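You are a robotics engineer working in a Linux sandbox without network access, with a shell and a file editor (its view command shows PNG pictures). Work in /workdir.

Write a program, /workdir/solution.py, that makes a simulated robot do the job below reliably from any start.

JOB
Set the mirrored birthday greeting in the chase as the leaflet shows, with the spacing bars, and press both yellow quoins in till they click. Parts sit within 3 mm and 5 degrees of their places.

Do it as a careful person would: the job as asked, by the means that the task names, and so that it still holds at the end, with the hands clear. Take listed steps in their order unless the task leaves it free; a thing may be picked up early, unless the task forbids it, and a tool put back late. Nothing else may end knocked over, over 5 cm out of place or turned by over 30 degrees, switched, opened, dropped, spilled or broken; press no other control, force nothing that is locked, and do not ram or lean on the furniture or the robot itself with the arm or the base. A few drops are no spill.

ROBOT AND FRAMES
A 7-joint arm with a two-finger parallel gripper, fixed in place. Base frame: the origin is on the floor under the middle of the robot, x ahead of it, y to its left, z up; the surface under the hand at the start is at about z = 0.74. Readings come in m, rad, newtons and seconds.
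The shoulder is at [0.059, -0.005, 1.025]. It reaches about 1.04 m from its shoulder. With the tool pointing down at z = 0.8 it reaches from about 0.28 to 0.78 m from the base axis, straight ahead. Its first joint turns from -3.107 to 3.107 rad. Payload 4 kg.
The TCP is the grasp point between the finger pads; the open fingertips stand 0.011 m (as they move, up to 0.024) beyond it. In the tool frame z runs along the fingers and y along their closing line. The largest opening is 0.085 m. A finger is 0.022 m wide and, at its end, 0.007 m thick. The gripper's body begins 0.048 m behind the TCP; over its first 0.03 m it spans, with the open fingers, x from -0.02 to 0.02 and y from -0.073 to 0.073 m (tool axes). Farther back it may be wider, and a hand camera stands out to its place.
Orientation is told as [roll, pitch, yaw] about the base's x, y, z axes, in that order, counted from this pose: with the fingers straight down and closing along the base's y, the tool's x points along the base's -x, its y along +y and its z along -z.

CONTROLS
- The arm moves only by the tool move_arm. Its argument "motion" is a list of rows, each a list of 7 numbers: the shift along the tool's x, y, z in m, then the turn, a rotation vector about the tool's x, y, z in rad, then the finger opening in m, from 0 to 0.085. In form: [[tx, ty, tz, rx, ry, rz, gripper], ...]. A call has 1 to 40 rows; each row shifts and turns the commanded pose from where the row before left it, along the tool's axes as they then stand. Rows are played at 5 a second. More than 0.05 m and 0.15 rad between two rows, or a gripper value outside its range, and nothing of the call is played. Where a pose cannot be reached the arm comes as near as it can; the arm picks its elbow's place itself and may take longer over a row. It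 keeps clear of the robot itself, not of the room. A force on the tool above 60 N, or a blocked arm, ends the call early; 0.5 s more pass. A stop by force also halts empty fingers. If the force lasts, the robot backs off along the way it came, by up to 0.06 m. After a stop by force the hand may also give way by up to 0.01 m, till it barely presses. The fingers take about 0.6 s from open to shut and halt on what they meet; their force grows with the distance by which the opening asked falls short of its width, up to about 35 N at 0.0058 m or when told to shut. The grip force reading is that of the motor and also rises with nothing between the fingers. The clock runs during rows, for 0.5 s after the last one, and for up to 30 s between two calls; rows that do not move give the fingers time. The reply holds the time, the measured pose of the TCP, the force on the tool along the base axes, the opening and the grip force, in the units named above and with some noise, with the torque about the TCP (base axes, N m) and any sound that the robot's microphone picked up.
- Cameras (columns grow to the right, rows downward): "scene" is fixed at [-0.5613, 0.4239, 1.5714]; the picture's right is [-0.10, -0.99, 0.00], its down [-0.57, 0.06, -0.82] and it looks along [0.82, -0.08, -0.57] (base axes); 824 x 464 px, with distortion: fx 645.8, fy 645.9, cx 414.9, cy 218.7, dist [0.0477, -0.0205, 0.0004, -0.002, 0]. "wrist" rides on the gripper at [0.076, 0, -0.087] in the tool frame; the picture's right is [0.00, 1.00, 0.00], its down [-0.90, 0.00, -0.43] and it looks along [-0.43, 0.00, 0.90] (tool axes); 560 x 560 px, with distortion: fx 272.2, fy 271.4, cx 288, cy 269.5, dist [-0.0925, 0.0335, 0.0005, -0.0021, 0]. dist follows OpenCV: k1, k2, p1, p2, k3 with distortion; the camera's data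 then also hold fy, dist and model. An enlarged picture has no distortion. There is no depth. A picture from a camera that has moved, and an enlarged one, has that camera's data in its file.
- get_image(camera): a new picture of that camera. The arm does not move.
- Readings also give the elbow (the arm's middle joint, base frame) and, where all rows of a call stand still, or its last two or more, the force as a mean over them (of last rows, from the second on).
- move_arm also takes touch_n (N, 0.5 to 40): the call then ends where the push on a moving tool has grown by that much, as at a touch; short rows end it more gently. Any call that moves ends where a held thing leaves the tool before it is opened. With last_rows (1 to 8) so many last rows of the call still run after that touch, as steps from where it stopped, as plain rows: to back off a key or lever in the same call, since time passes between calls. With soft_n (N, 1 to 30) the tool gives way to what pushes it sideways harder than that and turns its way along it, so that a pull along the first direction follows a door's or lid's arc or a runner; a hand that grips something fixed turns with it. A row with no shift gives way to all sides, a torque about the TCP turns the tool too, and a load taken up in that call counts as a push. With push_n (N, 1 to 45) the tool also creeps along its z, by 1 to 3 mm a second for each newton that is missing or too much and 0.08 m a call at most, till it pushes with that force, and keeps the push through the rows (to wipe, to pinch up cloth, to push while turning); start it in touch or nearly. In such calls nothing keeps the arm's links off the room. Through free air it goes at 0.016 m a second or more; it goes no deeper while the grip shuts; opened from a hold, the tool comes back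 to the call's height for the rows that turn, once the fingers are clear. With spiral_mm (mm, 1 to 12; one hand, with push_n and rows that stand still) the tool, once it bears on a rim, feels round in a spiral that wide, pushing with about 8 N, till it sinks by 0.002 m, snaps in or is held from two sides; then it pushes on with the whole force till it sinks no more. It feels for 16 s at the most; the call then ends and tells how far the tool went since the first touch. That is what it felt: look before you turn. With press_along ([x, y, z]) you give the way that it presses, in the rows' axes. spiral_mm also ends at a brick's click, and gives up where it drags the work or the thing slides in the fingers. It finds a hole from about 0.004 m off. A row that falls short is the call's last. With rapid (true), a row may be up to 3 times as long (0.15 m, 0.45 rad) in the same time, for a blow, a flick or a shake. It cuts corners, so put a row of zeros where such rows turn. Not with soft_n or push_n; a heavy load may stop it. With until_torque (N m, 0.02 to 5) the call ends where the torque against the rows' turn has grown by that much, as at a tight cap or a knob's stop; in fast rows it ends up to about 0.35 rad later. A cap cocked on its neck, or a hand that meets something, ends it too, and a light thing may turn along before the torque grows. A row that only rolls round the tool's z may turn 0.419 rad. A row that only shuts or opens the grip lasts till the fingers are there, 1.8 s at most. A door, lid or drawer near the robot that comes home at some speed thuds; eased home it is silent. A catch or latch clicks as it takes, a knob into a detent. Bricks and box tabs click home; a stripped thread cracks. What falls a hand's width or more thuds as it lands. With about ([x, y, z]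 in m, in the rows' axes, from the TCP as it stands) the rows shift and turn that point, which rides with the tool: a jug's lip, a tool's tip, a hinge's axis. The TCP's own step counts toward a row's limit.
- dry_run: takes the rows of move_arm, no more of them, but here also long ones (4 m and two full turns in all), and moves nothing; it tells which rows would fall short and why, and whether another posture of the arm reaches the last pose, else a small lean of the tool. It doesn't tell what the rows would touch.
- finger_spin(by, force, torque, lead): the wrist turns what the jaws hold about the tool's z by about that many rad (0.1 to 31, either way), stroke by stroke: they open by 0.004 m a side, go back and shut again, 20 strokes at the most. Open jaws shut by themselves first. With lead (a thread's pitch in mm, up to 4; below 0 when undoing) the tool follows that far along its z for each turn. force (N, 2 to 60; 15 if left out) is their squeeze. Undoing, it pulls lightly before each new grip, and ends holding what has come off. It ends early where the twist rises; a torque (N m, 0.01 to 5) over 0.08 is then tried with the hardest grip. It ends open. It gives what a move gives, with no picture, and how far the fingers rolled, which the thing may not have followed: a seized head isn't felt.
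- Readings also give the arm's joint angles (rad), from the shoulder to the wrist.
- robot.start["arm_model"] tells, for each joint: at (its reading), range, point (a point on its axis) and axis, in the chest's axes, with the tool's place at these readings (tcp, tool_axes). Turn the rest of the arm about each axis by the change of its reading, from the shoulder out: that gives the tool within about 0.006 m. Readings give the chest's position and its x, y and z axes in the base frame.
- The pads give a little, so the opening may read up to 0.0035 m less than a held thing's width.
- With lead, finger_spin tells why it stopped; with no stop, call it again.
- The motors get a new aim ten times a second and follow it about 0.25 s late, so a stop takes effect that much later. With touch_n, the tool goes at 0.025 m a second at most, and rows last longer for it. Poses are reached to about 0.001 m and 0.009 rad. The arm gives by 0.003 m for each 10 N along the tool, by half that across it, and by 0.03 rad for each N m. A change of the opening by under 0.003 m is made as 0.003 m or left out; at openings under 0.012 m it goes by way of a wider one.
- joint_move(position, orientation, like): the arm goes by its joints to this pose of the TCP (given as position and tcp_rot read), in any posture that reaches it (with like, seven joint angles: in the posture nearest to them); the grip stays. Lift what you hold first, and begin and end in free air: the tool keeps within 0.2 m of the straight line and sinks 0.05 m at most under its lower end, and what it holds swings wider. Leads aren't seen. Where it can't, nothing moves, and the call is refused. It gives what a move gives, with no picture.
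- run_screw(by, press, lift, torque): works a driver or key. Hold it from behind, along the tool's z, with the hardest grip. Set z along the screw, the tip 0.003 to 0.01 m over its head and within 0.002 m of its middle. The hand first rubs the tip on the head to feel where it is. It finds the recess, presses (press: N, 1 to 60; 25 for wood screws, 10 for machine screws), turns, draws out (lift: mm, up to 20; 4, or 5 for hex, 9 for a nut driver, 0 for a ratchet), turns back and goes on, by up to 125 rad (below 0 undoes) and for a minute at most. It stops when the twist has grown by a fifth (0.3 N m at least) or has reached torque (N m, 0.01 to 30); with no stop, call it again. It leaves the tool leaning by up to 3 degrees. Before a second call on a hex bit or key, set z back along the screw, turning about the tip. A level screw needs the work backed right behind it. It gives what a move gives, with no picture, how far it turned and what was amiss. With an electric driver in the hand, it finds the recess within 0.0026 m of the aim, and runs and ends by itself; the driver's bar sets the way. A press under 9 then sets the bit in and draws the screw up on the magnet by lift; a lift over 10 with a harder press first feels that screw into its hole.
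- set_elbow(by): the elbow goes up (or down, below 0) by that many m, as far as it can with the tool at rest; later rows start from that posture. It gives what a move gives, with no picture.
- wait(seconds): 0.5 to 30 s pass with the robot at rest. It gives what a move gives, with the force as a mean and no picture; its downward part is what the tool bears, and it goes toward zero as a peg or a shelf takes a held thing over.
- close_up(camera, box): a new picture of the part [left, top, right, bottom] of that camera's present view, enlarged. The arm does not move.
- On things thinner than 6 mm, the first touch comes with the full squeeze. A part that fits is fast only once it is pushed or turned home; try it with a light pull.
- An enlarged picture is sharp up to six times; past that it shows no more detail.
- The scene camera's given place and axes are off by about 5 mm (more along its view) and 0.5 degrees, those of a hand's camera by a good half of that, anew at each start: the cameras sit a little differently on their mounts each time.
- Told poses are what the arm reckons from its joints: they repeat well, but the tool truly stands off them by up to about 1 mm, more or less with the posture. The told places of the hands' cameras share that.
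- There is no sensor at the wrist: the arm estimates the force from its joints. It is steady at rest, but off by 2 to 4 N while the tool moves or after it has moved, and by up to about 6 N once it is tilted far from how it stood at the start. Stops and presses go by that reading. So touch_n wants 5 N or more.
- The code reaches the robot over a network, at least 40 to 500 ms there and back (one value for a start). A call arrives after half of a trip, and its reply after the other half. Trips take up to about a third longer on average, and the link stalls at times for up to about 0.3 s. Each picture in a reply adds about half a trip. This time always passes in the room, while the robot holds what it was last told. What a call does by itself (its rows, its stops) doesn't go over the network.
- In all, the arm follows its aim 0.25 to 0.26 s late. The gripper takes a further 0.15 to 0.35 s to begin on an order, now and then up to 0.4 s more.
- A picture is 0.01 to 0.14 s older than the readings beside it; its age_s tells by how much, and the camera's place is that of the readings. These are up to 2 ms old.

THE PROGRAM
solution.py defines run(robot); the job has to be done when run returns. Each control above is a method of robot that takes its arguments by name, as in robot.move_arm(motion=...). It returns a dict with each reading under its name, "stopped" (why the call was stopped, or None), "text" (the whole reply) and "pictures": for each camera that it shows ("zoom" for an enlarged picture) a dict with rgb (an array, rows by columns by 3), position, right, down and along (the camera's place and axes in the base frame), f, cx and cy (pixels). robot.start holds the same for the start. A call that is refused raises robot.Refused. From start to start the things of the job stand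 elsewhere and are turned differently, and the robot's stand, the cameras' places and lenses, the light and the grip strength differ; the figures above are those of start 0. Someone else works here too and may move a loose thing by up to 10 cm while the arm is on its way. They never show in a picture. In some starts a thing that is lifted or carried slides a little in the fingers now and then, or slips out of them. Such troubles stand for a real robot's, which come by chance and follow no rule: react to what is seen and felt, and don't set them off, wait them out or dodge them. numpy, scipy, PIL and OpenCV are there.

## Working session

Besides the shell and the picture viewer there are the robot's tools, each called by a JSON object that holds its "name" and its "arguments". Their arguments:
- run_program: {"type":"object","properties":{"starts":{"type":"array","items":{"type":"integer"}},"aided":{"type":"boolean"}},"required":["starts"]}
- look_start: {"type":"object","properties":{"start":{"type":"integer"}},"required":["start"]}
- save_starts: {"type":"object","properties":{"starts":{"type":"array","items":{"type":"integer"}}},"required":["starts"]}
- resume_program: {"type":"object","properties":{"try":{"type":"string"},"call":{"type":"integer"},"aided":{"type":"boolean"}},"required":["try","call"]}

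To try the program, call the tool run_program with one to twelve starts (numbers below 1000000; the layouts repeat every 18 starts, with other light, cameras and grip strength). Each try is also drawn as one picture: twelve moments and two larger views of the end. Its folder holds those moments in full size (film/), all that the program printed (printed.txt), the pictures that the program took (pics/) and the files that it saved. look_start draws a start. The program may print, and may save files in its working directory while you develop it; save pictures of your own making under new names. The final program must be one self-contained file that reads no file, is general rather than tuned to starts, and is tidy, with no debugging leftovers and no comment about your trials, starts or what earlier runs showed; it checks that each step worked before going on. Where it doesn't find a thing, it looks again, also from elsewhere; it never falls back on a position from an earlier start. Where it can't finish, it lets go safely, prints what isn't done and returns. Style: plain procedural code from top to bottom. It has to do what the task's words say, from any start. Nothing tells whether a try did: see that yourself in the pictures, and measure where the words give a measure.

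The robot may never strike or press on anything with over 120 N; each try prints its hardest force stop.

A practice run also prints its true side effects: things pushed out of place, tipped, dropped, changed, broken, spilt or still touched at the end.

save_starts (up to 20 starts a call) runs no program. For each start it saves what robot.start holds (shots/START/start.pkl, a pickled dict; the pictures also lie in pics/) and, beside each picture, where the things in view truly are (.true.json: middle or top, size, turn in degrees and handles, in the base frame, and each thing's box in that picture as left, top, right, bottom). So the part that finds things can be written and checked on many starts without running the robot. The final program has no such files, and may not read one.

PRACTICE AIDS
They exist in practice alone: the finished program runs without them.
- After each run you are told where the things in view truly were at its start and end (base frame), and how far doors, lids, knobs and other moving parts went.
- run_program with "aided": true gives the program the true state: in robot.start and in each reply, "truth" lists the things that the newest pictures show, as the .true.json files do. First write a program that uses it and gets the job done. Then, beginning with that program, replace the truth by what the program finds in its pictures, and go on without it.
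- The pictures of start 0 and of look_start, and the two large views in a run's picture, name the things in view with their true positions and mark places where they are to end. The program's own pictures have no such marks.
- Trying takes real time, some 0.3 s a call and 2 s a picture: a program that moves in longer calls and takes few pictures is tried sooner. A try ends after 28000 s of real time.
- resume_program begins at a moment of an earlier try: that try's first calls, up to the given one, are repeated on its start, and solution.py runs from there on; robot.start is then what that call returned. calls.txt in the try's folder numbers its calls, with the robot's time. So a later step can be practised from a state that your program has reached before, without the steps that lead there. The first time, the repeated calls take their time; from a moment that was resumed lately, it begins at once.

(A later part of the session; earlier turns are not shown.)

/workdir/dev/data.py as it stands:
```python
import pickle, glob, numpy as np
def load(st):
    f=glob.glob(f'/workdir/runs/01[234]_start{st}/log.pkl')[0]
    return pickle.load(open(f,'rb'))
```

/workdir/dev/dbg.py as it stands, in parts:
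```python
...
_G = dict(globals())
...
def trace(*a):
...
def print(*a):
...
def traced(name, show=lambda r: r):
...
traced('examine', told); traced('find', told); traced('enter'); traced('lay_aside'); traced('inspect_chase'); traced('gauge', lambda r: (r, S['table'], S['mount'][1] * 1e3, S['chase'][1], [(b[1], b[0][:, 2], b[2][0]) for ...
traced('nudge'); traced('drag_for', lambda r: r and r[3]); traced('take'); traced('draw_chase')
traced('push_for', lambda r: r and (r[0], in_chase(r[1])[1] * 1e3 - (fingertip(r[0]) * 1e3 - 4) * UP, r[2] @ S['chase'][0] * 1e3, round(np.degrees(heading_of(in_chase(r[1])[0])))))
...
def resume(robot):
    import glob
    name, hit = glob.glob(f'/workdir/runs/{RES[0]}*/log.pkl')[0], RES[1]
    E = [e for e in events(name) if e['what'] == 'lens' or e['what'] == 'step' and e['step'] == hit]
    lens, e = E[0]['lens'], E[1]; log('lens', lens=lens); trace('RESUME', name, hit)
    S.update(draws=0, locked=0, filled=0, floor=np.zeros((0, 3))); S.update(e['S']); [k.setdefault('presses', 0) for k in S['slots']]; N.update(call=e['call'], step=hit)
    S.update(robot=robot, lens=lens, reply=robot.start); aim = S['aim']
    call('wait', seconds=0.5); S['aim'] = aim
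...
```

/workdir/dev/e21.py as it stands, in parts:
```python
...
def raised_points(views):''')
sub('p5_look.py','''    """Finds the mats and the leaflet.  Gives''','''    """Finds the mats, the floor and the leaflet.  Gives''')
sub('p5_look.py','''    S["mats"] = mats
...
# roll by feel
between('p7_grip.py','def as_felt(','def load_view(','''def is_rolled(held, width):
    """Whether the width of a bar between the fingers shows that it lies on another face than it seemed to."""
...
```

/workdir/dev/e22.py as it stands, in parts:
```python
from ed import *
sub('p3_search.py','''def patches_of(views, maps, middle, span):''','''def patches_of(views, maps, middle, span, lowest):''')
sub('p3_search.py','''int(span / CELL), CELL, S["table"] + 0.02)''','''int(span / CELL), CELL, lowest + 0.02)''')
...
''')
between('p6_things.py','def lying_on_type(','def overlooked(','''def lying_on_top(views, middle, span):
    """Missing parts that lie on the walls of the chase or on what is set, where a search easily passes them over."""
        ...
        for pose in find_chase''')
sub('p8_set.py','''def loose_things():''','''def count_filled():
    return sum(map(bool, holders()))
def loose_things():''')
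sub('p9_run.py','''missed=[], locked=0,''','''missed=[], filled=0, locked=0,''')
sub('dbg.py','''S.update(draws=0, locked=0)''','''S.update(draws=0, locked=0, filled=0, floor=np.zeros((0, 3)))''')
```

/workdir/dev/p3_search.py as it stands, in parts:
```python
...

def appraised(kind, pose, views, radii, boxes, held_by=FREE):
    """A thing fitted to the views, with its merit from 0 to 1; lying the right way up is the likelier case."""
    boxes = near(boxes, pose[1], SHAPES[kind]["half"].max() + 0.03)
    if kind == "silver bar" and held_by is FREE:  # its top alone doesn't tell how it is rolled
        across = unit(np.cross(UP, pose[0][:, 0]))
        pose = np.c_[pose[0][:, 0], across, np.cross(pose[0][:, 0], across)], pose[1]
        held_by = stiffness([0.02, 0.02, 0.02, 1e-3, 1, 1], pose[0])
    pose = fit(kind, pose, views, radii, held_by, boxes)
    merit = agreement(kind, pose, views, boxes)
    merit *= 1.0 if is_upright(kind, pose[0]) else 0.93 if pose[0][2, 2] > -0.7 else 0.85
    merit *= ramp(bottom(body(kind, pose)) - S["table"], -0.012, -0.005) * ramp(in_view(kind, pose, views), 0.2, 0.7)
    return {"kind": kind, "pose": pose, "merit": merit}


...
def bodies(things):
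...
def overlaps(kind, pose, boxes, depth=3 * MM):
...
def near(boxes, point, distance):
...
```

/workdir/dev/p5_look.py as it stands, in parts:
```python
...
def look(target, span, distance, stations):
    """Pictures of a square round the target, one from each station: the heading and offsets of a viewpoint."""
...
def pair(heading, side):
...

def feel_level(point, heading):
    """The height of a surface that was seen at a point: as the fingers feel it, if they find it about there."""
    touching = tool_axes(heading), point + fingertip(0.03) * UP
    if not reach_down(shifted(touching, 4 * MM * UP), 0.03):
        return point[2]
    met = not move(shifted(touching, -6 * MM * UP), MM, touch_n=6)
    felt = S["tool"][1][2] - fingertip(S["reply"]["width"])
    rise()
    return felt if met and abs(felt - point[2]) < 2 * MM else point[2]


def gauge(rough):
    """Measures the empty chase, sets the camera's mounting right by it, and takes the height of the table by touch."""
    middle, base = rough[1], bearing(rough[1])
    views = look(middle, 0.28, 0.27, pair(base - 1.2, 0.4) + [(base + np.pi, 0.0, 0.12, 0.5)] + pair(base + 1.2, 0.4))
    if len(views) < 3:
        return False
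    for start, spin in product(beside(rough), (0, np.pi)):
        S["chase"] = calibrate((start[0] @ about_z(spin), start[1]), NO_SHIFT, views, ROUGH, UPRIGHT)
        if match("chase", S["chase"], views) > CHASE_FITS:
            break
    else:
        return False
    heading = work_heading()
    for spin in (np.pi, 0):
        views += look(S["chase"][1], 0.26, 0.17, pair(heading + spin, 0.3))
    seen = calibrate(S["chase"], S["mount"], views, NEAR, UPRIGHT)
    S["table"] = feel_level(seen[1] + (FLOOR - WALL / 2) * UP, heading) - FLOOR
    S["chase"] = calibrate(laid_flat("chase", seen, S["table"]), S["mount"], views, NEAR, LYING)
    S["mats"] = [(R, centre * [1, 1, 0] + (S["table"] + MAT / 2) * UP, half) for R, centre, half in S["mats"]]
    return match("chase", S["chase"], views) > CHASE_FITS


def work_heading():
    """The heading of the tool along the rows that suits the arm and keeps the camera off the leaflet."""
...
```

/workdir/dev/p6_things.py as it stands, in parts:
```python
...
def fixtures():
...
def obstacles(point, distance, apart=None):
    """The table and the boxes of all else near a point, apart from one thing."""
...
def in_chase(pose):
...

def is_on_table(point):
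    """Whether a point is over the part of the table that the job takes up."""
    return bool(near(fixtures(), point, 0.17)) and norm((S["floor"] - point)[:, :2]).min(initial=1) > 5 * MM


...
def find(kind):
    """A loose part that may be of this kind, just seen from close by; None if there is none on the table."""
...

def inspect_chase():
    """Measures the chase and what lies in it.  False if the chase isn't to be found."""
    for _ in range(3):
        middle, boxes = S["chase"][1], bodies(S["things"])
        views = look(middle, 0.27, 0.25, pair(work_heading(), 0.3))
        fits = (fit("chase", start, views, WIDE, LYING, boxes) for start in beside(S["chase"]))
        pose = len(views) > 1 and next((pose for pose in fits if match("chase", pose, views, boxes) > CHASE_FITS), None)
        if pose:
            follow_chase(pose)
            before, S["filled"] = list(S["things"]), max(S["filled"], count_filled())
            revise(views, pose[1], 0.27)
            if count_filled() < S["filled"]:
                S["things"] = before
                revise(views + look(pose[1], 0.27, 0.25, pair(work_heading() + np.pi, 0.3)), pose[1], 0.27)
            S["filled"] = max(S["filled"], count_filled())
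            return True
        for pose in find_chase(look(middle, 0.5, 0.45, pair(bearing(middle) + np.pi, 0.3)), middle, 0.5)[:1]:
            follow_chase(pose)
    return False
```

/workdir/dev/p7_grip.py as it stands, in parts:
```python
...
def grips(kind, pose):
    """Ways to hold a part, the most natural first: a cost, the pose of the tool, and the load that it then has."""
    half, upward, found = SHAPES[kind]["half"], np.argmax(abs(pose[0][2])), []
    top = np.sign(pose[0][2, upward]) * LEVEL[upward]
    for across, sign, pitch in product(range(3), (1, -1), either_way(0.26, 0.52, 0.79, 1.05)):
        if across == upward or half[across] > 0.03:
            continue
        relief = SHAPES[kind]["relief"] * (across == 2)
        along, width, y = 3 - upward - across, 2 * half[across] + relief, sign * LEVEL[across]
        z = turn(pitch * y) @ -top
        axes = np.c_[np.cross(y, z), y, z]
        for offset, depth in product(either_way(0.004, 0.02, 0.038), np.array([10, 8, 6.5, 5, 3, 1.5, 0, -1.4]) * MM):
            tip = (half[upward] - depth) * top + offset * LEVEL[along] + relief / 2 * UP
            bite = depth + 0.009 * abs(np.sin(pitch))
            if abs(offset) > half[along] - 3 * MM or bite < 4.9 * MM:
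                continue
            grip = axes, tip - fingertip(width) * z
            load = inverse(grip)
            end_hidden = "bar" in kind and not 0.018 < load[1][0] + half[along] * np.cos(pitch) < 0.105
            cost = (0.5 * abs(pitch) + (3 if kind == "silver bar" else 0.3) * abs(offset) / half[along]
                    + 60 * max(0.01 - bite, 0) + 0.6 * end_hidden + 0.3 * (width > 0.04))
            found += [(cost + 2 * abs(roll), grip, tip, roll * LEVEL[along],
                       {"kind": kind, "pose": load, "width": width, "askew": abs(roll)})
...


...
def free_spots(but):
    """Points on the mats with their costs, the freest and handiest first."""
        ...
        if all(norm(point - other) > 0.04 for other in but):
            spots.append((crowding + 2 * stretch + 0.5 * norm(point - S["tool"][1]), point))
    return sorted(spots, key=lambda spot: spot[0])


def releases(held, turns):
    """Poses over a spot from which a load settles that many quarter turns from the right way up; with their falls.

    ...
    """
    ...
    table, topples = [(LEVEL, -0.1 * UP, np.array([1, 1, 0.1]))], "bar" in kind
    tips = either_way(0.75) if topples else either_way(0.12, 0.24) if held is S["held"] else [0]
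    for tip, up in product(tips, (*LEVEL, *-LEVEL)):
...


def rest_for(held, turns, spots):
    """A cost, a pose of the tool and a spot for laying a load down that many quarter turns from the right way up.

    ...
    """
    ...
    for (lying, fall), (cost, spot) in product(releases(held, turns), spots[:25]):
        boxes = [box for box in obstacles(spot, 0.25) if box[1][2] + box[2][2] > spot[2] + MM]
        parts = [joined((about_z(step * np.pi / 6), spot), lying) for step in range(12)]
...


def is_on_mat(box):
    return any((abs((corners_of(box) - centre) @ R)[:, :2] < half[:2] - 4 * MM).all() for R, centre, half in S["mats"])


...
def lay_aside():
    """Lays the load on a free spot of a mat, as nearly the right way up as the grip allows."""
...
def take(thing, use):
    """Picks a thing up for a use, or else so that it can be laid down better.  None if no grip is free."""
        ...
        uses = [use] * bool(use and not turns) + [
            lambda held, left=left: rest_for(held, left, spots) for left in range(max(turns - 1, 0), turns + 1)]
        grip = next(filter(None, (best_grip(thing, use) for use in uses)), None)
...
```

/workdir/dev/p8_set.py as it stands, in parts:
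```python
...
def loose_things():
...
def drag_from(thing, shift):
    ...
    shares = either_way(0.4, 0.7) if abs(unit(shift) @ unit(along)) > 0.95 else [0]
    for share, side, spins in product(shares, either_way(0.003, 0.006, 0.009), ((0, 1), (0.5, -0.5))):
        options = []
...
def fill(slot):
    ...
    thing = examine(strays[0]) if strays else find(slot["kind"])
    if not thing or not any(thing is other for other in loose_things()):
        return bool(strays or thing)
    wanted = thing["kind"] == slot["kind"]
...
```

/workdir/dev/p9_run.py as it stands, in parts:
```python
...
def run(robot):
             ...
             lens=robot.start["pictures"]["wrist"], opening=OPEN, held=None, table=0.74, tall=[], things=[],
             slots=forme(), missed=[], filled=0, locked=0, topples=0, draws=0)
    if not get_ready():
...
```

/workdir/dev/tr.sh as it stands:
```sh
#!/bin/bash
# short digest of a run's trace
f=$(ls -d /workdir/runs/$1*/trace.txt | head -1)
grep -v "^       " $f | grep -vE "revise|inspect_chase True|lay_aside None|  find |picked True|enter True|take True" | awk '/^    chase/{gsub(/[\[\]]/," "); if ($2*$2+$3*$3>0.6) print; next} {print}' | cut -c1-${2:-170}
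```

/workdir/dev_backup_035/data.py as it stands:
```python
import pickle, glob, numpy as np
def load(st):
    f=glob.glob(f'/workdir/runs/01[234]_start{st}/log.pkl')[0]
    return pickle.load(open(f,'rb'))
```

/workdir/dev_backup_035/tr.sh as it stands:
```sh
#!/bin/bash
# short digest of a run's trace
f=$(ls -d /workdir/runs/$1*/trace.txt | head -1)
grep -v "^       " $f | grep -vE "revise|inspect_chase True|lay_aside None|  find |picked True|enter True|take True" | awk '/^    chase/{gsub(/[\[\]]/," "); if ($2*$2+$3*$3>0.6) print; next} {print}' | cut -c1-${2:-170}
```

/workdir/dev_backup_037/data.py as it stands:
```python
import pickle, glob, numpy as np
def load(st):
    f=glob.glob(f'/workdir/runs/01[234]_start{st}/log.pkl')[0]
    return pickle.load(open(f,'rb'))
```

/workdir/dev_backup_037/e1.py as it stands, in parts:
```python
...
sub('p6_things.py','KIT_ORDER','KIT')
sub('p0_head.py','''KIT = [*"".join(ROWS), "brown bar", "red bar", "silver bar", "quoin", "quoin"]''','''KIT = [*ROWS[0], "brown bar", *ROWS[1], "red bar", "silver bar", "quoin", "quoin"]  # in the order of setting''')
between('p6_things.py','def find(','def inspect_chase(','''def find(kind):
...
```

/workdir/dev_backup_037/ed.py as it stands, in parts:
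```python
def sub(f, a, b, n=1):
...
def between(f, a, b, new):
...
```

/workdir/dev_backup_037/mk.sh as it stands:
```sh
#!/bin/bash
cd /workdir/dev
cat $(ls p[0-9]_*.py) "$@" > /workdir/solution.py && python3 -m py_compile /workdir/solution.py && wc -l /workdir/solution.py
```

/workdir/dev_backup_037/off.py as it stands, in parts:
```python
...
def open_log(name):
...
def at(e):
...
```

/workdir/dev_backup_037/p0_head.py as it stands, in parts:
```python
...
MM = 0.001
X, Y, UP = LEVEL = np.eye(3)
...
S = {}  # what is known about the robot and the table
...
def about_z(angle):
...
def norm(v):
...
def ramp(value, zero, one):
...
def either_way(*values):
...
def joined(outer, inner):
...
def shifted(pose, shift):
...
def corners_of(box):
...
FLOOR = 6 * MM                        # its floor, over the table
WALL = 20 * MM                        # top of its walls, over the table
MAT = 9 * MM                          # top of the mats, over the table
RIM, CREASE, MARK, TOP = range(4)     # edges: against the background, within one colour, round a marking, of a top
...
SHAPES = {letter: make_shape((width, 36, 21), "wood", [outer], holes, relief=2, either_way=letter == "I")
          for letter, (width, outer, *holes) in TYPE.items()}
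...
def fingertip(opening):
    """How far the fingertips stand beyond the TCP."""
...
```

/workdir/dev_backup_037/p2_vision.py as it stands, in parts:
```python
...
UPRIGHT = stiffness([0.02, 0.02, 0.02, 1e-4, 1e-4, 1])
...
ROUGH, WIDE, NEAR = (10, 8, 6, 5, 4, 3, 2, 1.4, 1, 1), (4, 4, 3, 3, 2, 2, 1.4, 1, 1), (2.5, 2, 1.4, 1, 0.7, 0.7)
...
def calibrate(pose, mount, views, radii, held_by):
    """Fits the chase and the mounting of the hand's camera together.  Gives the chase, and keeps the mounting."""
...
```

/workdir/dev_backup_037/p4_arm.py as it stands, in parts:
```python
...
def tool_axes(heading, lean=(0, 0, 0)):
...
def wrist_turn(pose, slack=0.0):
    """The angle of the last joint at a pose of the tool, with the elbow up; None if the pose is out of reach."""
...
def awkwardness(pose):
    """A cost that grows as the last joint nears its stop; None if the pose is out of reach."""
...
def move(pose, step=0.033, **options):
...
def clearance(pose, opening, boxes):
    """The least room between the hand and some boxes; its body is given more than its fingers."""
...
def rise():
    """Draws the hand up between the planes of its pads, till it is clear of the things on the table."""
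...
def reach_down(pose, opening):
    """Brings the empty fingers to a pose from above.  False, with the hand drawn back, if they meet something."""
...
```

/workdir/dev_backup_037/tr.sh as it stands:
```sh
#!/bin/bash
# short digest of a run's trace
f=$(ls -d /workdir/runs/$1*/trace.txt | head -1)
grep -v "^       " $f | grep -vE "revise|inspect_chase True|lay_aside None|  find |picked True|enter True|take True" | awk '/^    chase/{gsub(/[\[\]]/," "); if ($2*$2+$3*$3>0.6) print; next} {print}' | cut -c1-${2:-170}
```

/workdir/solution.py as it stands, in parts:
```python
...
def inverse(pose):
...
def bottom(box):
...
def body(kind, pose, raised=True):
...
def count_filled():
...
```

```bash
cd /workdir/dev; mkdir -p /workdir/dev_backup_038; cp p[0-9]_*.py dbg.py /workdir/dev_backup_038/
cat > e23.py <<'EOF'
from ed import *
between('p5_look.py', 'def feel_level(', 'def gauge(', '''def feel_level(point, opening):
    """The height at which the fingertips meet something on their way down to 6 mm under a point."""
    touching = tool_axes(work_heading()), point + fingertip(opening) * UP
    if not reach_down(shifted(touching, 0.01 * UP), opening):
        return np.inf
    move(shifted(touching, -6 * MM * UP), MM, touch_n=6)
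    felt = S["tool"][1][2] - fingertip(S["reply"]["width"])
    rise()
    return felt


''')
sub('p5_look.py', '''    heading = work_heading()
    for spin in (np.pi, 0):
        views += look(S["chase"][1], 0.26, 0.17, pair(heading + spin, 0.3))
    seen = calibrate(S["chase"], S["mount"], views, NEAR, UPRIGHT)
    S["table"] = feel_level(seen[1] + (FLOOR - WALL / 2) * UP, heading) - FLOOR
''', '''    for spin in (np.pi, 0):
        views += look(S["chase"][1], 0.26, 0.17, pair(work_heading() + spin, 0.3))
    seen = calibrate(S["chase"], S["mount"], views, NEAR, UPRIGHT)
    floor = seen[1] + (FLOOR - WALL / 2) * UP
    felt = feel_level(floor, 0.03)
    S["table"] = (felt if abs(felt - floor[2]) < 2 * MM else floor[2]) - FLOOR
''')
sub('p0_head.py', '''MAT = 9 * MM ''', '''GAP = -42 * MM * Y                    # middle of the strip that the rows leave free in it
MAT = 9 * MM ''')
sub('p3_search.py', '''    return {"kind": kind, "pose": pose, "merit": merit}
''', '''    return {"kind": kind, "pose": pose, "merit": merit * (not is_belied(kind, pose))}
''')
sub('p3_search.py', '''def appraised(''', '''def may_be_floor(kind, pose):
    """Whether what is read as the silver bar may be the bare strip of the chase's floor, which shines alike."""
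    return kind == "silver bar" and all(abs(in_chase(pose)[1] - GAP) < [0.02, 0.016, 0.012])


def is_belied(kind, pose):
    """Whether the level that was felt in that strip rules out such a reading."""
    top = pose[1][2] + SHAPES[kind]["half"][2]
    return may_be_floor(kind, pose) and S["felt"] is not None and abs(top - S["felt"]) > 3 * MM


def appraised(''')
sub('p6_things.py', '''def is_on_table(point):
    """Whether a point is over the part of the table that the job takes up."""
    return bool(near(fixtures(), point, 0.17)) and norm((S["floor"] - point)[:, :2]).min(initial=1) > 5 * MM
''', '''def to_edge(point):
    return norm((S["floor"] - point)[:, :2]).min(initial=1)


def is_on_table(point):
    """Whether a point is over the part of the table that the job takes up."""
    return bool(near(fixtures(), point, 0.17)) and to_edge(point) > 5 * MM
''')
sub('p6_things.py', '''def inspect_chase():''', '''def feel_gap():
    """Checks by touch that the silver bar lies where it is seen in the chase, once nothing is in the way."""
    seen = [thing for thing in S["things"] if may_be_floor(thing["kind"], thing["pose"])]
    top = joined(S["chase"], (LEVEL, GAP + WALL / 2 * UP))[1]
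    if seen and S["felt"] is None and len(near(bodies(loose_things()), top, 0.02)) <= len(seen):
        S["felt"] = feel_level(top, 0)
        S["things"] = [thing for thing in S["things"] if not is_belied(thing["kind"], thing["pose"])]


def inspect_chase():''')
sub('p7_grip.py', "found += [(cost + 2 * abs(roll), grip,", "found += [(cost + 2 * abs(roll) + (abs(roll) > 0.3), grip,")
sub('p7_grip.py', "spots.append((crowding + 2 * stretch + 0.5 * norm(point - S[\"tool\"][1]), point))",
 "risk = 0.6 * ramp(to_edge(point), 0.16, 0.06)\n            spots.append((crowding + risk + 2 * stretch + 0.5 * norm(point - S[\"tool\"][1]), point))")
sub('p7_grip.py', "def rest_for(held, turns, spots):", "def rest_for(held, turns, spots, thing=None):")
sub('p7_grip.py', "obstacles(spot, 0.25) if", "obstacles(spot, 0.25, thing) if")
sub('p7_grip.py', '''            lambda held, left=left: rest_for(held, left, spots) for left in range(max(turns - 1, 0), turns + 1)]''',
'''            lambda held, left=left: rest_for(held, left, spots, thing) for left in range(max(turns - 1, 0), turns + 1)]''')
sub('p7_grip.py', '''    return any((abs((corners_of(box) - centre) @ R)[:, :2] < half[:2] - 4 * MM).all() for R, centre, half in S["mats"])
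''', '''    """Whether a mat bears a box; the ends of a long one may stand out."""
    corners = corners_of((*box[:2], np.minimum(box[2], 0.045)))
    return any((abs((corners - centre) @ R)[:, :2] < half[:2] - 4 * MM).all() for R, centre, half in S["mats"])
''')
sub('p8_set.py', "either_way(0.003, 0.006, 0.009), ((0, 1)", "either_way(0.0015, 0.003, 0.006, 0.009), ((0, 1)")
sub('p8_set.py', '''    if not thing or not any(thing is other for other in loose_things()):
''', '''    if slot["kind"] == "silver bar":
        S["felt"] = None
    if not thing or not any(thing is other for other in loose_things()):
''')
sub('p9_run.py', "filled=0, locked=0,", "felt=0.0, filled=0, locked=0,")
sub('dbg.py', "S.update(draws=0,", "S.update(felt=0.0, draws=0,")
sub('dbg.py', "traced('nudge');", "traced('feel_level', lambda r: (r - S['table']) * 1e3); traced('nudge');")
EOF
python3 e23.py; grep -n "S\[\"filled\"\] = max" p6_things.py; sed -n '/^def inspect_chase/,$p' p6_things.py
```

```text
214:            S["filled"] = max(S["filled"], count_filled())
def inspect_chase():
    """Measures the chase and what lies in it.  False if the chase isn't to be found."""
    for _ in range(3):
        middle, boxes = S["chase"][1], bodies(S["things"])
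        views = look(middle, 0.27, 0.25, pair(work_heading(), 0.3))
        fits = (fit("chase", start, views, WIDE, LYING, boxes) for start in beside(S["chase"]))
        pose = len(views) > 1 and next((pose for pose in fits if match("chase", pose, views, boxes) > CHASE_FITS), None)
        if pose:
            follow_chase(pose)
            before, S["filled"] = list(S["things"]), max(S["filled"], count_filled())
            revise(views, pose[1], 0.27)
            if count_filled() < S["filled"]:
                S["things"] = before
                revise(views + look(pose[1], 0.27, 0.25, pair(work_heading() + np.pi, 0.3)), pose[1], 0.27)
            S["filled"] = max(S["filled"], count_filled())
            return True
        for pose in find_chase(look(middle, 0.5, 0.45, pair(bearing(middle) + np.pi, 0.3)), middle, 0.5)[:1]:
            follow_chase(pose)
    return False
```

```bash
cd /workdir/dev; cat > e24.py <<'EOF'
from ed import *
sub('p6_things.py', '''    seen = [thing for thing in S["things"] if may_be_floor(thing["kind"], thing["pose"])]
    top = joined(S["chase"], (LEVEL, GAP + WALL / 2 * UP))[1]
    if seen and S["felt"] is None and len(near(bodies(loose_things()), top, 0.02)) <= len(seen):
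''', '''    seen = any(may_be_floor(thing["kind"], thing["pose"]) for thing in S["things"])
    others = bodies(thing for thing in loose_things() if not may_be_floor(thing["kind"], thing["pose"]))
    top = joined(S["chase"], (LEVEL, GAP + WALL / 2 * UP))[1]
    if seen and S["felt"] is None and not near(others, top, 0.02):
''')
sub('p6_things.py', '''            S["filled"] = max(S["filled"], count_filled())
            return True''', '''            feel_gap()
            S["filled"] = max(S["filled"], count_filled())
            return True''')
sub('p7_grip.py', "either_way(0.75) if topples", "either_way(*TIPS) if topples")
EOF
python3 e24.py
cat > j_roll.py <<'EOF'
TIPS, FLIP = [0.6], [False]
_turns_left = turns_left
def turns_left(kind, R):
    n = _turns_left(kind, R)
    return 1 - n if FLIP[0] and kind == 'brown bar' else n
def let_go(level):
    h = S['held']; pose = joined(S['tool'], h['pose'])
    trace('  letgo tilt', round(np.degrees(np.arccos(abs(pose[0][2, 2])))), 'fall', round((bottom(body(h['kind'], pose)) - level) * 1e3, 1), 'tip', (inverse(h['pose'])[1] + inverse(h['pose'])[0][:, 2] * fingertip(h['width'])) * 1e3)
    _G['let_go'](level)
def next_step():
    k = int(time.time_ns() // 1000 % 3)
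    for trial in range(18):
        FLIP[0] = False; TIPS[:] = [0.6]; S['topples'] = 0
        thing = find('brown bar')
        if not thing or not take(thing, None): trace('TRIAL none'); continue
        rolled = S['held']['width'] > 0.013
        FLIP[0] = not rolled
        k += rolled
        TIPS[:] = [(0.45, 0.55, 0.65)[k % 3]] if rolled else [0.72]
        trace('TRIAL', 'rolled' if rolled else 'upright', TIPS, f'cpu {time.process_time():.0f}')
        lay_aside()
    return False
EOF
./mk.sh dbg.py j_roll.py; python3 -c "import ast;ast.parse(open('/workdir/solution.py').read())"
```

```text
2126 /workdir/solution.py
```

{"name": "run_program", "arguments": {"starts": [30008,30009,30010,30011], "aided": true}}

```text
start 30008: the program ran to its end; ended at 603 s after 310 calls; force stops 0; side effects: none; picture: runs/039_start30008/film.png
truly, at the start (base frame, m): steel chase middle [0.434, 0.418, 0.75], turned 26.0 degrees; star block middle [0.666, 0.051, 0.761], turned -32.0 degrees; letter h block middle [0.137, 0.479, 0.752], turned 155.0 degrees; letter a block middle [0.112, 0.598, 0.761], turned -43.0 degrees; letter p block middle [0.393, 0.592, 0.761], turned -176.0 degrees; letter p block middle [0.623, 0.151, 0.761], turned -161.0 degrees; letter y block middle [0.233, 0.444, 0.761], turned 172.0 degrees; star block middle [0.206, 0.525, 0.761], turned -141.0 degrees; letter b block middle [0.312, 0.586, 0.761], turned -120.0 degrees; letter i block middle [0.27, 0.628, 0.761], turned -65.0 degrees; letter r block middle [0.525, 0.06, 0.752], turned -90.0 degrees; letter t block middle [0.222, 0.571, 0.761], turned 59.0 degrees; letter h block middle [0.334, 0.691, 0.752], turned -126.0 degrees; letter d block middle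 [0.538, 0.206, 0.761], turned -138.0 degrees; letter a block middle [0.158, 0.686, 0.761], turned 100.0 degrees; letter y block middle [0.211, 0.76, 0.758], turned 35.0 degrees
truly, at the end (base frame, m): steel chase middle [0.434, 0.418, 0.75], turned 26.0 degrees; star block middle [0.666, 0.051, 0.761], turned -32.0 degrees; letter h block middle [0.137, 0.479, 0.752], turned 155.0 degrees; letter a block middle [0.112, 0.598, 0.761], turned -43.0 degrees; letter p block middle [0.393, 0.592, 0.761], turned -176.0 degrees; letter p block middle [0.623, 0.151, 0.761], turned -161.0 degrees; letter y block middle [0.233, 0.444, 0.761], turned 172.0 degrees; star block middle [0.206, 0.525, 0.761], turned -141.0 degrees; letter b block middle [0.312, 0.586, 0.761], turned -120.0 degrees; letter i block middle [0.27, 0.628, 0.761], turned -65.0 degrees; letter r block middle [0.525, 0.06, 0.752], turned -90.0 degrees; letter t block middle [0.222, 0.571, 0.761], turned 59.0 degrees; letter h block middle [0.334, 0.691, 0.752], turned -126.0 degrees; letter d block middle [0.538, 0.206, 0.761], turned -138.0 degrees; letter a block middle [0.158, 0.686, 0.761], turned 100.0 degrees; letter y block middle [0.211, 0.76, 0.758], turned 35.0 degrees
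Not done: star block, letter H, letter A, letter P, letter P, letter Y, star block, brown bar, letter B, letter I, letter R, letter T, letter H, letter D, letter A, letter Y, red bar, silver bar, quoin, quoin.
steps 0 calls 310 views 85 cpu 51

start 30009: the program ran to its end; ended at 1026 s after 444 calls; force stops 0; side effects: none; picture: runs/039_start30009/film.png
truly, at the start (base frame, m): steel chase middle [0.425, 0.381, 0.75], turned 34.0 degrees; star block middle [0.502, 0.018, 0.752], turned -26.0 degrees; letter h block middle [0.158, 0.572, 0.761], turned -48.0 degrees; letter a block middle [0.098, 0.585, 0.761], turned 29.0 degrees; letter p block middle [0.136, 0.449, 0.761], turned -145.0 degrees; letter p block middle [0.539, -0.015, 0.752], turned -56.0 degrees; letter y block middle [0.261, 0.573, 0.761], turned 28.0 degrees; star block middle [0.286, 0.633, 0.757], turned 19.0 degrees; letter b block middle [0.321, 0.528, 0.761], turned 158.0 degrees; letter i block middle [0.086, 0.489, 0.761], turned 15.0 degrees; letter r block middle [0.602, 0.002, 0.761], turned 46.0 degrees; letter t block middle [0.129, 0.528, 0.761], turned -148.0 degrees; letter h block middle [0.133, 0.677, 0.761], turned -11.0 degrees; letter d block middle [0.461, 0.163, 0.761], turned 51.0 degrees; letter a block middle [0.186, 0.477, 0.761], turned -180.0 degrees; letter y block middle [0.217, 0.647, 0.761], turned -39.0 degrees
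truly, at the end (base frame, m): steel chase middle [0.425, 0.381, 0.75], turned 34.0 degrees; star block middle [0.502, 0.018, 0.752], turned -26.0 degrees; letter h block middle [0.158, 0.572, 0.761], turned -48.0 degrees; letter a block middle [0.098, 0.585, 0.761], turned 29.0 degrees; letter p block middle [0.136, 0.449, 0.761], turned -145.0 degrees; letter p block middle [0.539, -0.015, 0.752], turned -56.0 degrees; letter y block middle [0.261, 0.573, 0.761], turned 28.0 degrees; star block middle [0.286, 0.633, 0.757], turned 19.0 degrees; letter b block middle [0.321, 0.528, 0.761], turned 158.0 degrees; letter i block middle [0.086, 0.489, 0.761], turned 15.0 degrees; letter r block middle [0.602, 0.002, 0.761], turned 46.0 degrees; letter t block middle [0.129, 0.528, 0.761], turned -148.0 degrees; letter h block middle [0.133, 0.677, 0.761], turned -11.0 degrees; letter d block middle [0.461, 0.163, 0.761], turned 51.0 degrees; letter a block middle [0.186, 0.477, 0.761], turned -180.0 degrees; letter y block middle [0.217, 0.647, 0.761], turned -39.0 degrees
The grip on the brown bar missed.
Not done: star block, letter H, letter A, letter P, letter P, letter Y, star block, brown bar, letter B, letter I, letter R, letter T, letter H, letter D, letter A, letter Y, red bar, silver bar, quoin, quoin.
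steps 0 calls 444 views 152 cpu 170

start 30010: the program ran to its end; ended at 1110 s after 450 calls; force stops 0; side effects: none; picture: runs/039_start30010/film.png
truly, at the start (base frame, m): steel chase middle [0.571, 0.286, 0.75], turned -135.0 degrees; star block middle [0.738, 0.068, 0.761], turned -9.0 degrees; letter h block middle [0.319, 0.509, 0.761], turned -52.0 degrees; letter a block middle [0.326, 0.597, 0.761], turned -49.0 degrees; letter p block middle [0.381, 0.411, 0.761], turned -112.0 degrees; letter p block middle [0.661, 0.059, 0.761], turned -58.0 degrees; letter y block middle [0.285, 0.397, 0.761], turned -80.0 degrees; star block middle [0.459, 0.436, 0.761], turned 165.0 degrees; letter b block middle [0.347, 0.363, 0.761], turned -164.0 degrees; letter i block middle [0.224, 0.497, 0.761], turned -76.0 degrees; letter r block middle [0.681, 0.01, 0.761], turned 135.0 degrees; letter t block middle [0.262, 0.456, 0.761], turned -41.0 degrees; letter h block middle [0.371, 0.641, 0.758], turned 170.0 degrees; letter d block middle [0.604, 0.101, 0.761], turned 117.0 degrees; letter a block middle [0.18, 0.524, 0.758], turned -109.0 degrees; letter y block middle [0.47, 0.535, 0.758], turned 127.0 degrees
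truly, at the end (base frame, m): steel chase middle [0.571, 0.286, 0.75], turned -135.0 degrees; star block middle [0.738, 0.068, 0.761], turned -9.0 degrees; letter h block middle [0.319, 0.509, 0.761], turned -52.0 degrees; letter a block middle [0.327, 0.597, 0.761], turned -49.0 degrees; letter p block middle [0.382, 0.411, 0.761], turned -112.0 degrees; letter p block middle [0.661, 0.059, 0.761], turned -58.0 degrees; letter y block middle [0.286, 0.397, 0.761], turned -80.0 degrees; star block middle [0.459, 0.436, 0.761], turned 165.0 degrees; letter b block middle [0.347, 0.363, 0.761], turned -164.0 degrees; letter i block middle [0.224, 0.498, 0.761], turned -76.0 degrees; letter r block middle [0.681, 0.01, 0.761], turned 135.0 degrees; letter t block middle [0.262, 0.456, 0.761], turned -41.0 degrees; letter h block middle [0.371, 0.641, 0.758], turned 170.0 degrees; letter d block middle [0.604, 0.101, 0.761], turned 117.0 degrees; letter a block middle [0.18, 0.524, 0.758], turned -109.0 degrees; letter y block middle [0.47, 0.535, 0.758], turned 128.0 degrees
Not done: star block, letter H, letter A, letter P, letter P, letter Y, star block, brown bar, letter B, letter I, letter R, letter T, letter H, letter D, letter A, letter Y, red bar, silver bar, quoin, quoin.
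steps 0 calls 450 views 151 cpu 222

start 30011: the program ran to its end; ended at 1222 s after 442 calls; force stops 0; side effects: none; picture: runs/039_start30011/film.png
truly, at the start (base frame, m): steel chase middle [0.571, 0.383, 0.75], turned -46.0 degrees; star block middle [0.619, 0.077, 0.756], turned -144.0 degrees; letter h block middle [0.285, 0.569, 0.761], turned 55.0 degrees; letter a block middle [0.216, 0.464, 0.752], turned -139.0 degrees; letter p block middle [0.176, 0.542, 0.761], turned 106.0 degrees; letter p block middle [0.694, 0.105, 0.761], turned 131.0 degrees; letter y block middle [0.409, 0.565, 0.761], turned 104.0 degrees; star block middle [0.438, 0.485, 0.761], turned 173.0 degrees; letter b block middle [0.472, 0.565, 0.761], turned -32.0 degrees; letter i block middle [0.303, 0.49, 0.761], turned 28.0 degrees; letter r block middle [0.834, 0.042, 0.755], turned 175.0 degrees; letter t block middle [0.261, 0.513, 0.761], turned -35.0 degrees; letter h block middle [0.292, 0.683, 0.761], turned -63.0 degrees; letter d block middle [0.603, 0.166, 0.761], turned 171.0 degrees; letter a block middle [0.256, 0.642, 0.761], turned -140.0 degrees; letter y block middle [0.35, 0.51, 0.761], turned 64.0 degrees
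truly, at the end (base frame, m): steel chase middle [0.571, 0.383, 0.75], turned -46.0 degrees; star block middle [0.619, 0.077, 0.756], turned -144.0 degrees; letter h block middle [0.285, 0.569, 0.761], turned 55.0 degrees; letter a block middle [0.216, 0.464, 0.752], turned -139.0 degrees; letter p block middle [0.177, 0.542, 0.761], turned 106.0 degrees; letter p block middle [0.694, 0.105, 0.761], turned 131.0 degrees; letter y block middle [0.409, 0.565, 0.761], turned 104.0 degrees; star block middle [0.438, 0.485, 0.761], turned 173.0 degrees; letter b block middle [0.473, 0.565, 0.761], turned -32.0 degrees; letter i block middle [0.303, 0.49, 0.761], turned 28.0 degrees; letter r block middle [0.834, 0.042, 0.755], turned 175.0 degrees; letter t block middle [0.261, 0.513, 0.761], turned -35.0 degrees; letter h block middle [0.293, 0.682, 0.761], turned -63.0 degrees; letter d block middle [0.603, 0.166, 0.761], turned 171.0 degrees; letter a block middle [0.256, 0.642, 0.761], turned -140.0 degrees; letter y block middle [0.35, 0.51, 0.761], turned 64.0 degrees
Not done: star block, letter H, letter A, letter P, letter P, letter Y, star block, brown bar, letter B, letter I, letter R, letter T, letter H, letter D, letter A, letter Y, red bar, silver bar, quoin, quoin.
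steps 0 calls 442 views 144 cpu 172
```

```bash
cd /workdir/dev; for r in 30008 30009 30010 30011; do echo == $r; grep -E "TRIAL|letgo|missed|slipped" /workdir/runs/039_start$r/trace.txt | cut -c1-90 | awk '/TRIAL/{printf "\n%s", $0; next}{printf " | %s", $0}'; echo; done; ./tr.sh 039_start30008 | sed -n 1,30p
```

```text
== 30008

TRIAL upright [0.72] cpu 26 |   letgo tilt 0 fall 1.0 tip [-0.6   0.18 -0.15]
TRIAL upright [0.72] cpu 28 |   letgo tilt 0 fall -0.5 tip [-0.34  0.34 -1.3 ]
TRIAL upright [0.72] cpu 29 |   letgo tilt 0 fall -0.4 tip [ 0.52  0.09 -1.48]
TRIAL upright [0.72] cpu 31 |   letgo tilt 0 fall 0.0 tip [-0.25  0.62 -0.9 ]
TRIAL upright [0.72] cpu 32 |   letgo tilt 0 fall 0.2 tip [-0.44  0.28 -0.7 ]
TRIAL upright [0.72] cpu 33 |   letgo tilt 0 fall -0.7 tip [-0.36  0.19 -0.59]
TRIAL upright [0.72] cpu 35 |   letgo tilt 0 fall -1.0 tip [-0.1   0.12 -1.29]
TRIAL upright [0.72] cpu 36 |   letgo tilt 0 fall -1.0 tip [ 0.01  0.41 -0.61]
TRIAL upright [0.72] cpu 38 |   letgo tilt 0 fall -0.8 tip [ 0.14  0.63 -1.06]
TRIAL upright [0.72] cpu 39 |   letgo tilt 0 fall -0.6 tip [-0.01  0.23 -1.07]
TRIAL upright [0.72] cpu 40 |   letgo tilt 0 fall -0.5 tip [ 0.38  0.41 -1.28]
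TRIAL upright [0.72] cpu 42 |   letgo tilt 0 fall -0.3 tip [-0.07  0.37 -1.09]
TRIAL upright [0.72] cpu 43 |   letgo tilt 0 fall -0.6 tip [-0.44  0.48 -0.99]
TRIAL upright [0.72] cpu 44 |   letgo tilt 0 fall -1.6 tip [ 0.29  0.56 -1.25]
TRIAL upright [0.72] cpu 46 |   letgo tilt 0 fall -0.5 tip [ 0.67  0.48 -1.6 ]
TRIAL upright [0.72] cpu 47 |   letgo tilt 0 fall -0.9 tip [-0.82  0.64 -0.86]
TRIAL upright [0.72] cpu 49 |   letgo tilt 0 fall -1.1 tip [-0.1   0.49 -1.08]
TRIAL upright [0.72] cpu 50 |   letgo tilt 0 fall -0.2 tip [ 0.53  0.34 -1.32]
== 30009

TRIAL upright [0.72] cpu 23 |   letgo tilt 0 fall -0.7 tip [ 0.  0. -1.]
TRIAL upright [0.72] cpu 32 |   letgo tilt 0 fall 0.2 tip [-0.23  0.04 -2.49]
TRIAL upright [0.72] cpu 41 |   letgo tilt 1 fall -1.3 tip [-1.19 -0.22 -0.95]
TRIAL upright [0.72] cpu 49 |   letgo tilt 0 fall 0.2 tip [ 0.53 -0.06 -2.11]
TRIAL upright [0.72] cpu 58 |   letgo tilt 0 fall -0.5 tip [-0.63  0.17 -0.31]
TRIAL upright [0.72] cpu 67 |   letgo tilt 0 fall 0.1 tip [-0.21  0.16 -2.42]
TRIAL upright [0.72] cpu 76 |   letgo tilt 0 fall -0.4 tip [ 0.92  0.17 -0.54]
TRIAL upright [0.72] cpu 84 |   letgo tilt 0 fall 0.2 tip [-0.58 -0.09 -0.32]
TRIAL upright [0.72] cpu 93 |   letgo tilt 0 fall -0.2 tip [-0.58 -0.01 -0.6 ]
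TRIAL upright [0.72] cpu 101 |   letgo tilt 0 fall -0.6 tip [-0.23 -0.03 -0.62] | PRINT The grip on the brown bar missed.
TRIAL none
TRIAL upright [0.72] cpu 118 |   letgo tilt 0 fall -0.7 tip [ 0.39 -0.1  -0.41]
TRIAL upright [0.72] cpu 127 |   letgo tilt 0 fall -1.5 tip [19.9   0.02 -0.23]
TRIAL upright [0.72] cpu 136 |   letgo tilt 0 fall -1.8 tip [20.25 -0.05 -0.43]
TRIAL upright [0.72] cpu 145 |   letgo tilt 0 fall -0.9 tip [-21.     0.1   -0.18]
TRIAL upright [0.72] cpu 153 |   letgo tilt 0 fall -0.4 tip [-21.02   0.02  -0.32]
TRIAL upright [0.72] cpu 162 |   letgo tilt 1 fall -1.0 tip [21.04  0.13 -0.42]
TRIAL upright [0.72] cpu 170 |   letgo tilt 0 fall -1.2 tip [21.   -0.04 -1.35]
== 30010

TRIAL upright [0.72] cpu 21 |   letgo tilt 0 fall -0.1 tip [0.48 0.29 4.51]
TRIAL upright [0.72] cpu 23 |   letgo tilt 0 fall -0.9 tip [20.65  0.2  -2.51]
TRIAL upright [0.72] cpu 36 |   letgo tilt 0 fall -0.6 tip [19.66  0.47 -0.65]
TRIAL upright [0.72] cpu 48 |   letgo tilt 0 fall -0.5 tip [20.42  0.47 -0.89]
TRIAL upright [0.72] cpu 61 |   letgo tilt 0 fall -0.3 tip [21.22  0.42 -0.59]
TRIAL upright [0.72] cpu 73 |   letgo tilt 0 fall -0.8 tip [19.53  0.51 -0.73]
TRIAL upright [0.72] cpu 86 |   letgo tilt 0 fall 0.3 tip [20.49  0.54 -0.65]
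TRIAL upright [0.72] cpu 99 |   letgo tilt 0 fall -0.6 tip [20.44  0.59 -0.7 ]
TRIAL upright [0.72] cpu 111 |   letgo tilt 0 fall -0.1 tip [20.43  0.88 -0.7 ]
TRIAL upright [0.72] cpu 124 |   letgo tilt 0 fall -0.4 tip [20.45  0.56 -0.76]
TRIAL upright [0.72] cpu 136 |   letgo tilt 0 fall -1.3 tip [20.34  0.91 -0.7 ]
TRIAL upright [0.72] cpu 148 |   letgo tilt 0 fall -0.5 tip [20.91  0.43 -0.35]
TRIAL upright [0.72] cpu 161 |   letgo tilt 0 fall -1.9 tip [21.06  0.85 -0.04]
TRIAL upright [0.72] cpu 173 |   letgo tilt 0 fall -0.5 tip [21.1   0.2  -0.84]
TRIAL upright [0.72] cpu 185 |   letgo tilt 0 fall -0.8 tip [20.9   1.01 -0.61]
TRIAL upright [0.72] cpu 197 |   letgo tilt 0 fall -0.1 tip [19.85  0.49 -0.49]
TRIAL upright [0.72] cpu 209 |   letgo tilt 0 fall -0.6 tip [20.77  0.69 -0.59]
TRIAL upright [0.72] cpu 221 |   letgo tilt 0 fall -1.0 tip [20.16  0.39 -0.92]
== 30011

TRIAL upright [0.72] cpu 23 |   letgo tilt 0 fall 2.5 tip [1.31 0.03 2.78]
TRIAL upright [0.72] cpu 24 |   letgo tilt 2 fall 3.0 tip [-22.13   0.37   6.33]
TRIAL upright [0.72] cpu 35 |   letgo tilt 0 fall -1.7 tip [-0.29  0.95 -0.34]
TRIAL upright [0.72] cpu 44 |   letgo tilt 0 fall -1.1 tip [ 0.    0.57 -0.27]
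TRIAL upright [0.72] cpu 51 |   letgo tilt 0 fall -0.5 tip [0.12 0.73 2.67]
TRIAL upright [0.72] cpu 60 |   letgo tilt 0 fall -1.3 tip [ 1.05  1.08 -0.43]
TRIAL upright [0.72] cpu 70 |   letgo tilt 0 fall -1.1 tip [-0.12  0.95 -0.17]
TRIAL upright [0.72] cpu 78 |   letgo tilt 0 fall -1.3 tip [ 0.62  1.02 -0.44]
TRIAL upright [0.72] cpu 87 |   letgo tilt 0 fall -0.9 tip [ 0.08  1.14 -0.33]
TRIAL upright [0.72] cpu 97 |   letgo tilt 0 fall -1.5 tip [ 0.46  0.81 -0.87]
TRIAL upright [0.72] cpu 106 |   letgo tilt 1 fall -2.0 tip [1.05 0.64 2.94]
TRIAL upright [0.72] cpu 115 |   letgo tilt 0 fall -1.2 tip [-0.19  0.94 -0.34]
TRIAL upright [0.72] cpu 123 |   letgo tilt 0 fall -0.5 tip [0.02 0.85 0.6 ]
TRIAL upright [0.72] cpu 133 |   letgo tilt 0 fall -1.4 tip [ 0.85  0.92 -0.39]
TRIAL upright [0.72] cpu 142 |   letgo tilt 0 fall 0.2 tip [ 1.21  1.2  -0.4 ]
TRIAL upright [0.72] cpu 150 |   letgo tilt 0 fall -1.5 tip [ 0.32  1.19 -0.41]
TRIAL upright [0.72] cpu 160 |   letgo tilt 0 fall -0.8 tip [ 0.23  1.11 -0.61]
TRIAL upright [0.72] cpu 171 |   letgo tilt 0 fall -1.1 tip [ 0.76  0.73 -0.25]
  feel_level 6.057070925092445
  gauge (np.True_, np.float64(0.7400570709250924), array([-3.14, -0.58, -2.55]), array([0.44, 0.42, 0.75]), [(array([0.7 , 0.65, 0.85]), array([-0.77, -0.39,  0.51]), np.
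  examine bro:0.82 at(750.4,229.0,16.3) y113.7 t1
  pick bro:0.82 at(750.4,229.0,16.3) y113.7 t1 lean 10 w 12 open 24 askew 0.15 tip [0.  0.  0.5]
TRIAL upright [0.72] cpu 26
    load 33 True shift [-0.6  -0.18 -0.64] turn [-0.    0.19  0.03]
  letgo tilt 0 fall 1.0 tip [-0.6   0.18 -0.15]
  examine bro:0.70 at(717.1,225.3,15.4) y119.9 t1
  pick bro:0.70 at(717.1,225.3,15.4) y119.9 t1 lean 1 w 12 open 24 askew 0 tip [ 0.  0. -1.]
TRIAL upright [0.72] cpu 28
    load 36 True shift [-0.33 -0.34 -0.3 ] turn [-0.   -0.08  0.13]
  letgo tilt 0 fall -0.5 tip [-0.34  0.34 -1.3 ]
  examine bro:0.75 at(717.3,227.0,15.4) y120.0 t1
  pick bro:0.75 at(717.3,227.0,15.4) y120.0 t1 lean 1 w 12 open 24 askew 0 tip [ 0.  0. -1.]
TRIAL upright [0.72] cpu 29
    load 39 True shift [ 0.52 -0.09 -0.47] turn [-0.   -0.18 -0.02]
  letgo tilt 0 fall -0.4 tip [ 0.52  0.09 -1.48]
  examine bro:0.68 at(718.0,226.6,15.9) y120.0 t2
  pick bro:0.68 at(718.0,226.6,15.9) y120.0 t2 lean 2 w 12 open 24 askew 0 tip [ 0.  0. -1.]
TRIAL upright [0.72] cpu 31
    load 42 True shift [-0.26 -0.62  0.1 ] turn [-0.01  0.16 -0.18]
  letgo tilt 0 fall 0.0 tip [-0.25  0.62 -0.9 ]
  examine bro:0.71 at(716.9,227.0,15.8) y119.9 t2
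  pick bro:0.71 at(716.9,227.0,15.8) y119.9 t2 lean 2 w 12 open 24 askew 0 tip [ 0.  0. -1.]
TRIAL upright [0.72] cpu 32
    load 45 True shift [-0.44 -0.28  0.3 ] turn [-0.    0.06  0.06]
  letgo tilt 0 fall 0.2 tip [-0.44  0.28 -0.7 ]
  examine bro:0.72 at(717.5,227.2,15.9) y119.9 t1
  pick bro:0.72 at(717.5,227.2,15.9) y119.9 t1 lean 1 w 12 open 24 askew 0 tip [ 0.  0. -1.]
TRIAL upright [0.72] cpu 33
```

```bash
cd /workdir/dev; cat > t54.py <<'EOF'
exec(open('/workdir/dev/off.py').read())
from collections import Counter
_tl=turns_left
def turns_left(kind,R): return 1-_tl(kind,R)
for run in ('039_start30008','039_start30009','039_start30010','039_start30011'):
  open_log(run); e=[e for e in EV if e['what']=='load'][3]; at(e)
  S['reply']={'joint angles':[0]*7}
  for TIPS in ([0.72],[0.6],[0.5]):
    held=S['held']; spots=free_spots([]); C=Counter()
    R=list(releases(held,0))
    kind,grip=held['kind'],inverse(held['pose'])
    for (lying,fall),(k,(cost,spot)) in product(R,enumerate(spots)):
        boxes=[box for box in obstacles(spot,0.25) if box[1][2]+box[2][2]>spot[2]+MM]
        for step in range(12):
            part=joined((about_z(step*np.pi/6),spot),lying); pose=joined(part,grip)
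            why='mat' if not is_on_mat(body(kind,part)) else 'reach' if awkwardness(pose) is None or wrist_turn(shifted(pose,0.05*UP),5*MM) is None else 'overlap' if overlaps(kind,part,boxes,-8*MM) else 'hand' if clearance(pose,held['width']+0.012,boxes)<=2*MM else 'ok'
            C[why,k<25]+=1
    print(run,TIPS,len(R),[round(f*1e3,1) for _,f in R],len(loose_things()),sorted(C.items()))
EOF
python3 t54.py
```

```text
039_start30008 [0.72] 2 [np.float64(3.1), np.float64(3.1)] 20 [(('hand', False), 16), (('mat', False), 648), (('mat', True), 184), (('overlap', False), 344), (('overlap', True), 144), (('reach', False), 744), (('reach', True), 272)]
039_start30008 [0.6] 2 [np.float64(15.5), np.float64(15.5)] 20 [(('hand', False), 14), (('hand', True), 2), (('mat', False), 648), (('mat', True), 184), (('ok', True), 2), (('overlap', False), 282), (('overlap', True), 122), (('reach', False), 808), (('reach', True), 290)]
039_start30008 [0.5] 2 [np.float64(25.7), np.float64(25.7)] 20 [(('hand', False), 52), (('hand', True), 32), (('mat', False), 648), (('mat', True), 184), (('ok', False), 4), (('ok', True), 12), (('overlap', False), 194), (('overlap', True), 68), (('reach', False), 854), (('reach', True), 304)]
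039_start30009 [0.72] 2 [np.float64(4.4), np.float64(4.4)] 18 [(('hand', False), 14), (('hand', True), 12), (('mat', False), 608), (('mat', True), 224), (('ok', False), 2), (('overlap', False), 418), (('overlap', True), 110), (('reach', False), 710), (('reach', True), 254)]
039_start30009 [0.6] 2 [np.float64(16.6), np.float64(16.6)] 18 [(('hand', False), 14), (('hand', True), 12), (('mat', False), 608), (('mat', True), 224), (('overlap', False), 352), (('overlap', True), 86), (('reach', False), 778), (('reach', True), 278)]
039_start30009 [0.5] 2 [np.float64(26.6), np.float64(26.6)] 18 [(('hand', False), 72), (('hand', True), 84), (('mat', False), 608), (('mat', True), 224), (('ok', False), 22), (('ok', True), 4), (('overlap', False), 230), (('reach', False), 820), (('reach', True), 288)]
039_start30010 [0.72] 2 [np.float64(3.1), np.float64(3.1)] 19 [(('hand', True), 14), (('mat', False), 552), (('mat', True), 280), (('overlap', False), 390), (('overlap', True), 100), (('reach', False), 810), (('reach', True), 206)]
039_start30010 [0.6] 2 [np.float64(15.5), np.float64(15.5)] 19 [(('hand', False), 8), (('hand', True), 14), (('mat', False), 552), (('mat', True), 280), (('overlap', False), 328), (('overlap', True), 91), (('reach', False), 864), (('reach', True), 215)]
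039_start30010 [0.5] 2 [np.float64(25.7), np.float64(25.7)] 19 [(('hand', False), 45), (('hand', True), 33), (('mat', False), 552), (('mat', True), 280), (('ok', False), 13), (('overlap', False), 248), (('overlap', True), 68), (('reach', False), 894), (('reach', True), 219)]
039_start30011 [0.72] 2 [np.float64(3.1), np.float64(3.1)] 19 [(('hand', True), 6), (('mat', False), 520), (('mat', True), 312), (('overlap', False), 374), (('overlap', True), 90), (('reach', False), 858), (('reach', True), 192)]
039_start30011 [0.6] 2 [np.float64(15.5), np.float64(15.5)] 19 [(('hand', True), 6), (('mat', False), 520), (('mat', True), 312), (('overlap', False), 334), (('overlap', True), 66), (('reach', False), 898), (('reach', True), 216)]
039_start30011 [0.5] 2 [np.float64(25.7), np.float64(25.7)] 19 [(('hand', False), 42), (('hand', True), 22), (('mat', False), 520), (('mat', True), 312), (('ok', False), 24), (('ok', True), 2), (('overlap', False), 216), (('overlap', True), 40), (('reach', False), 950), (('reach', True), 224)]
```

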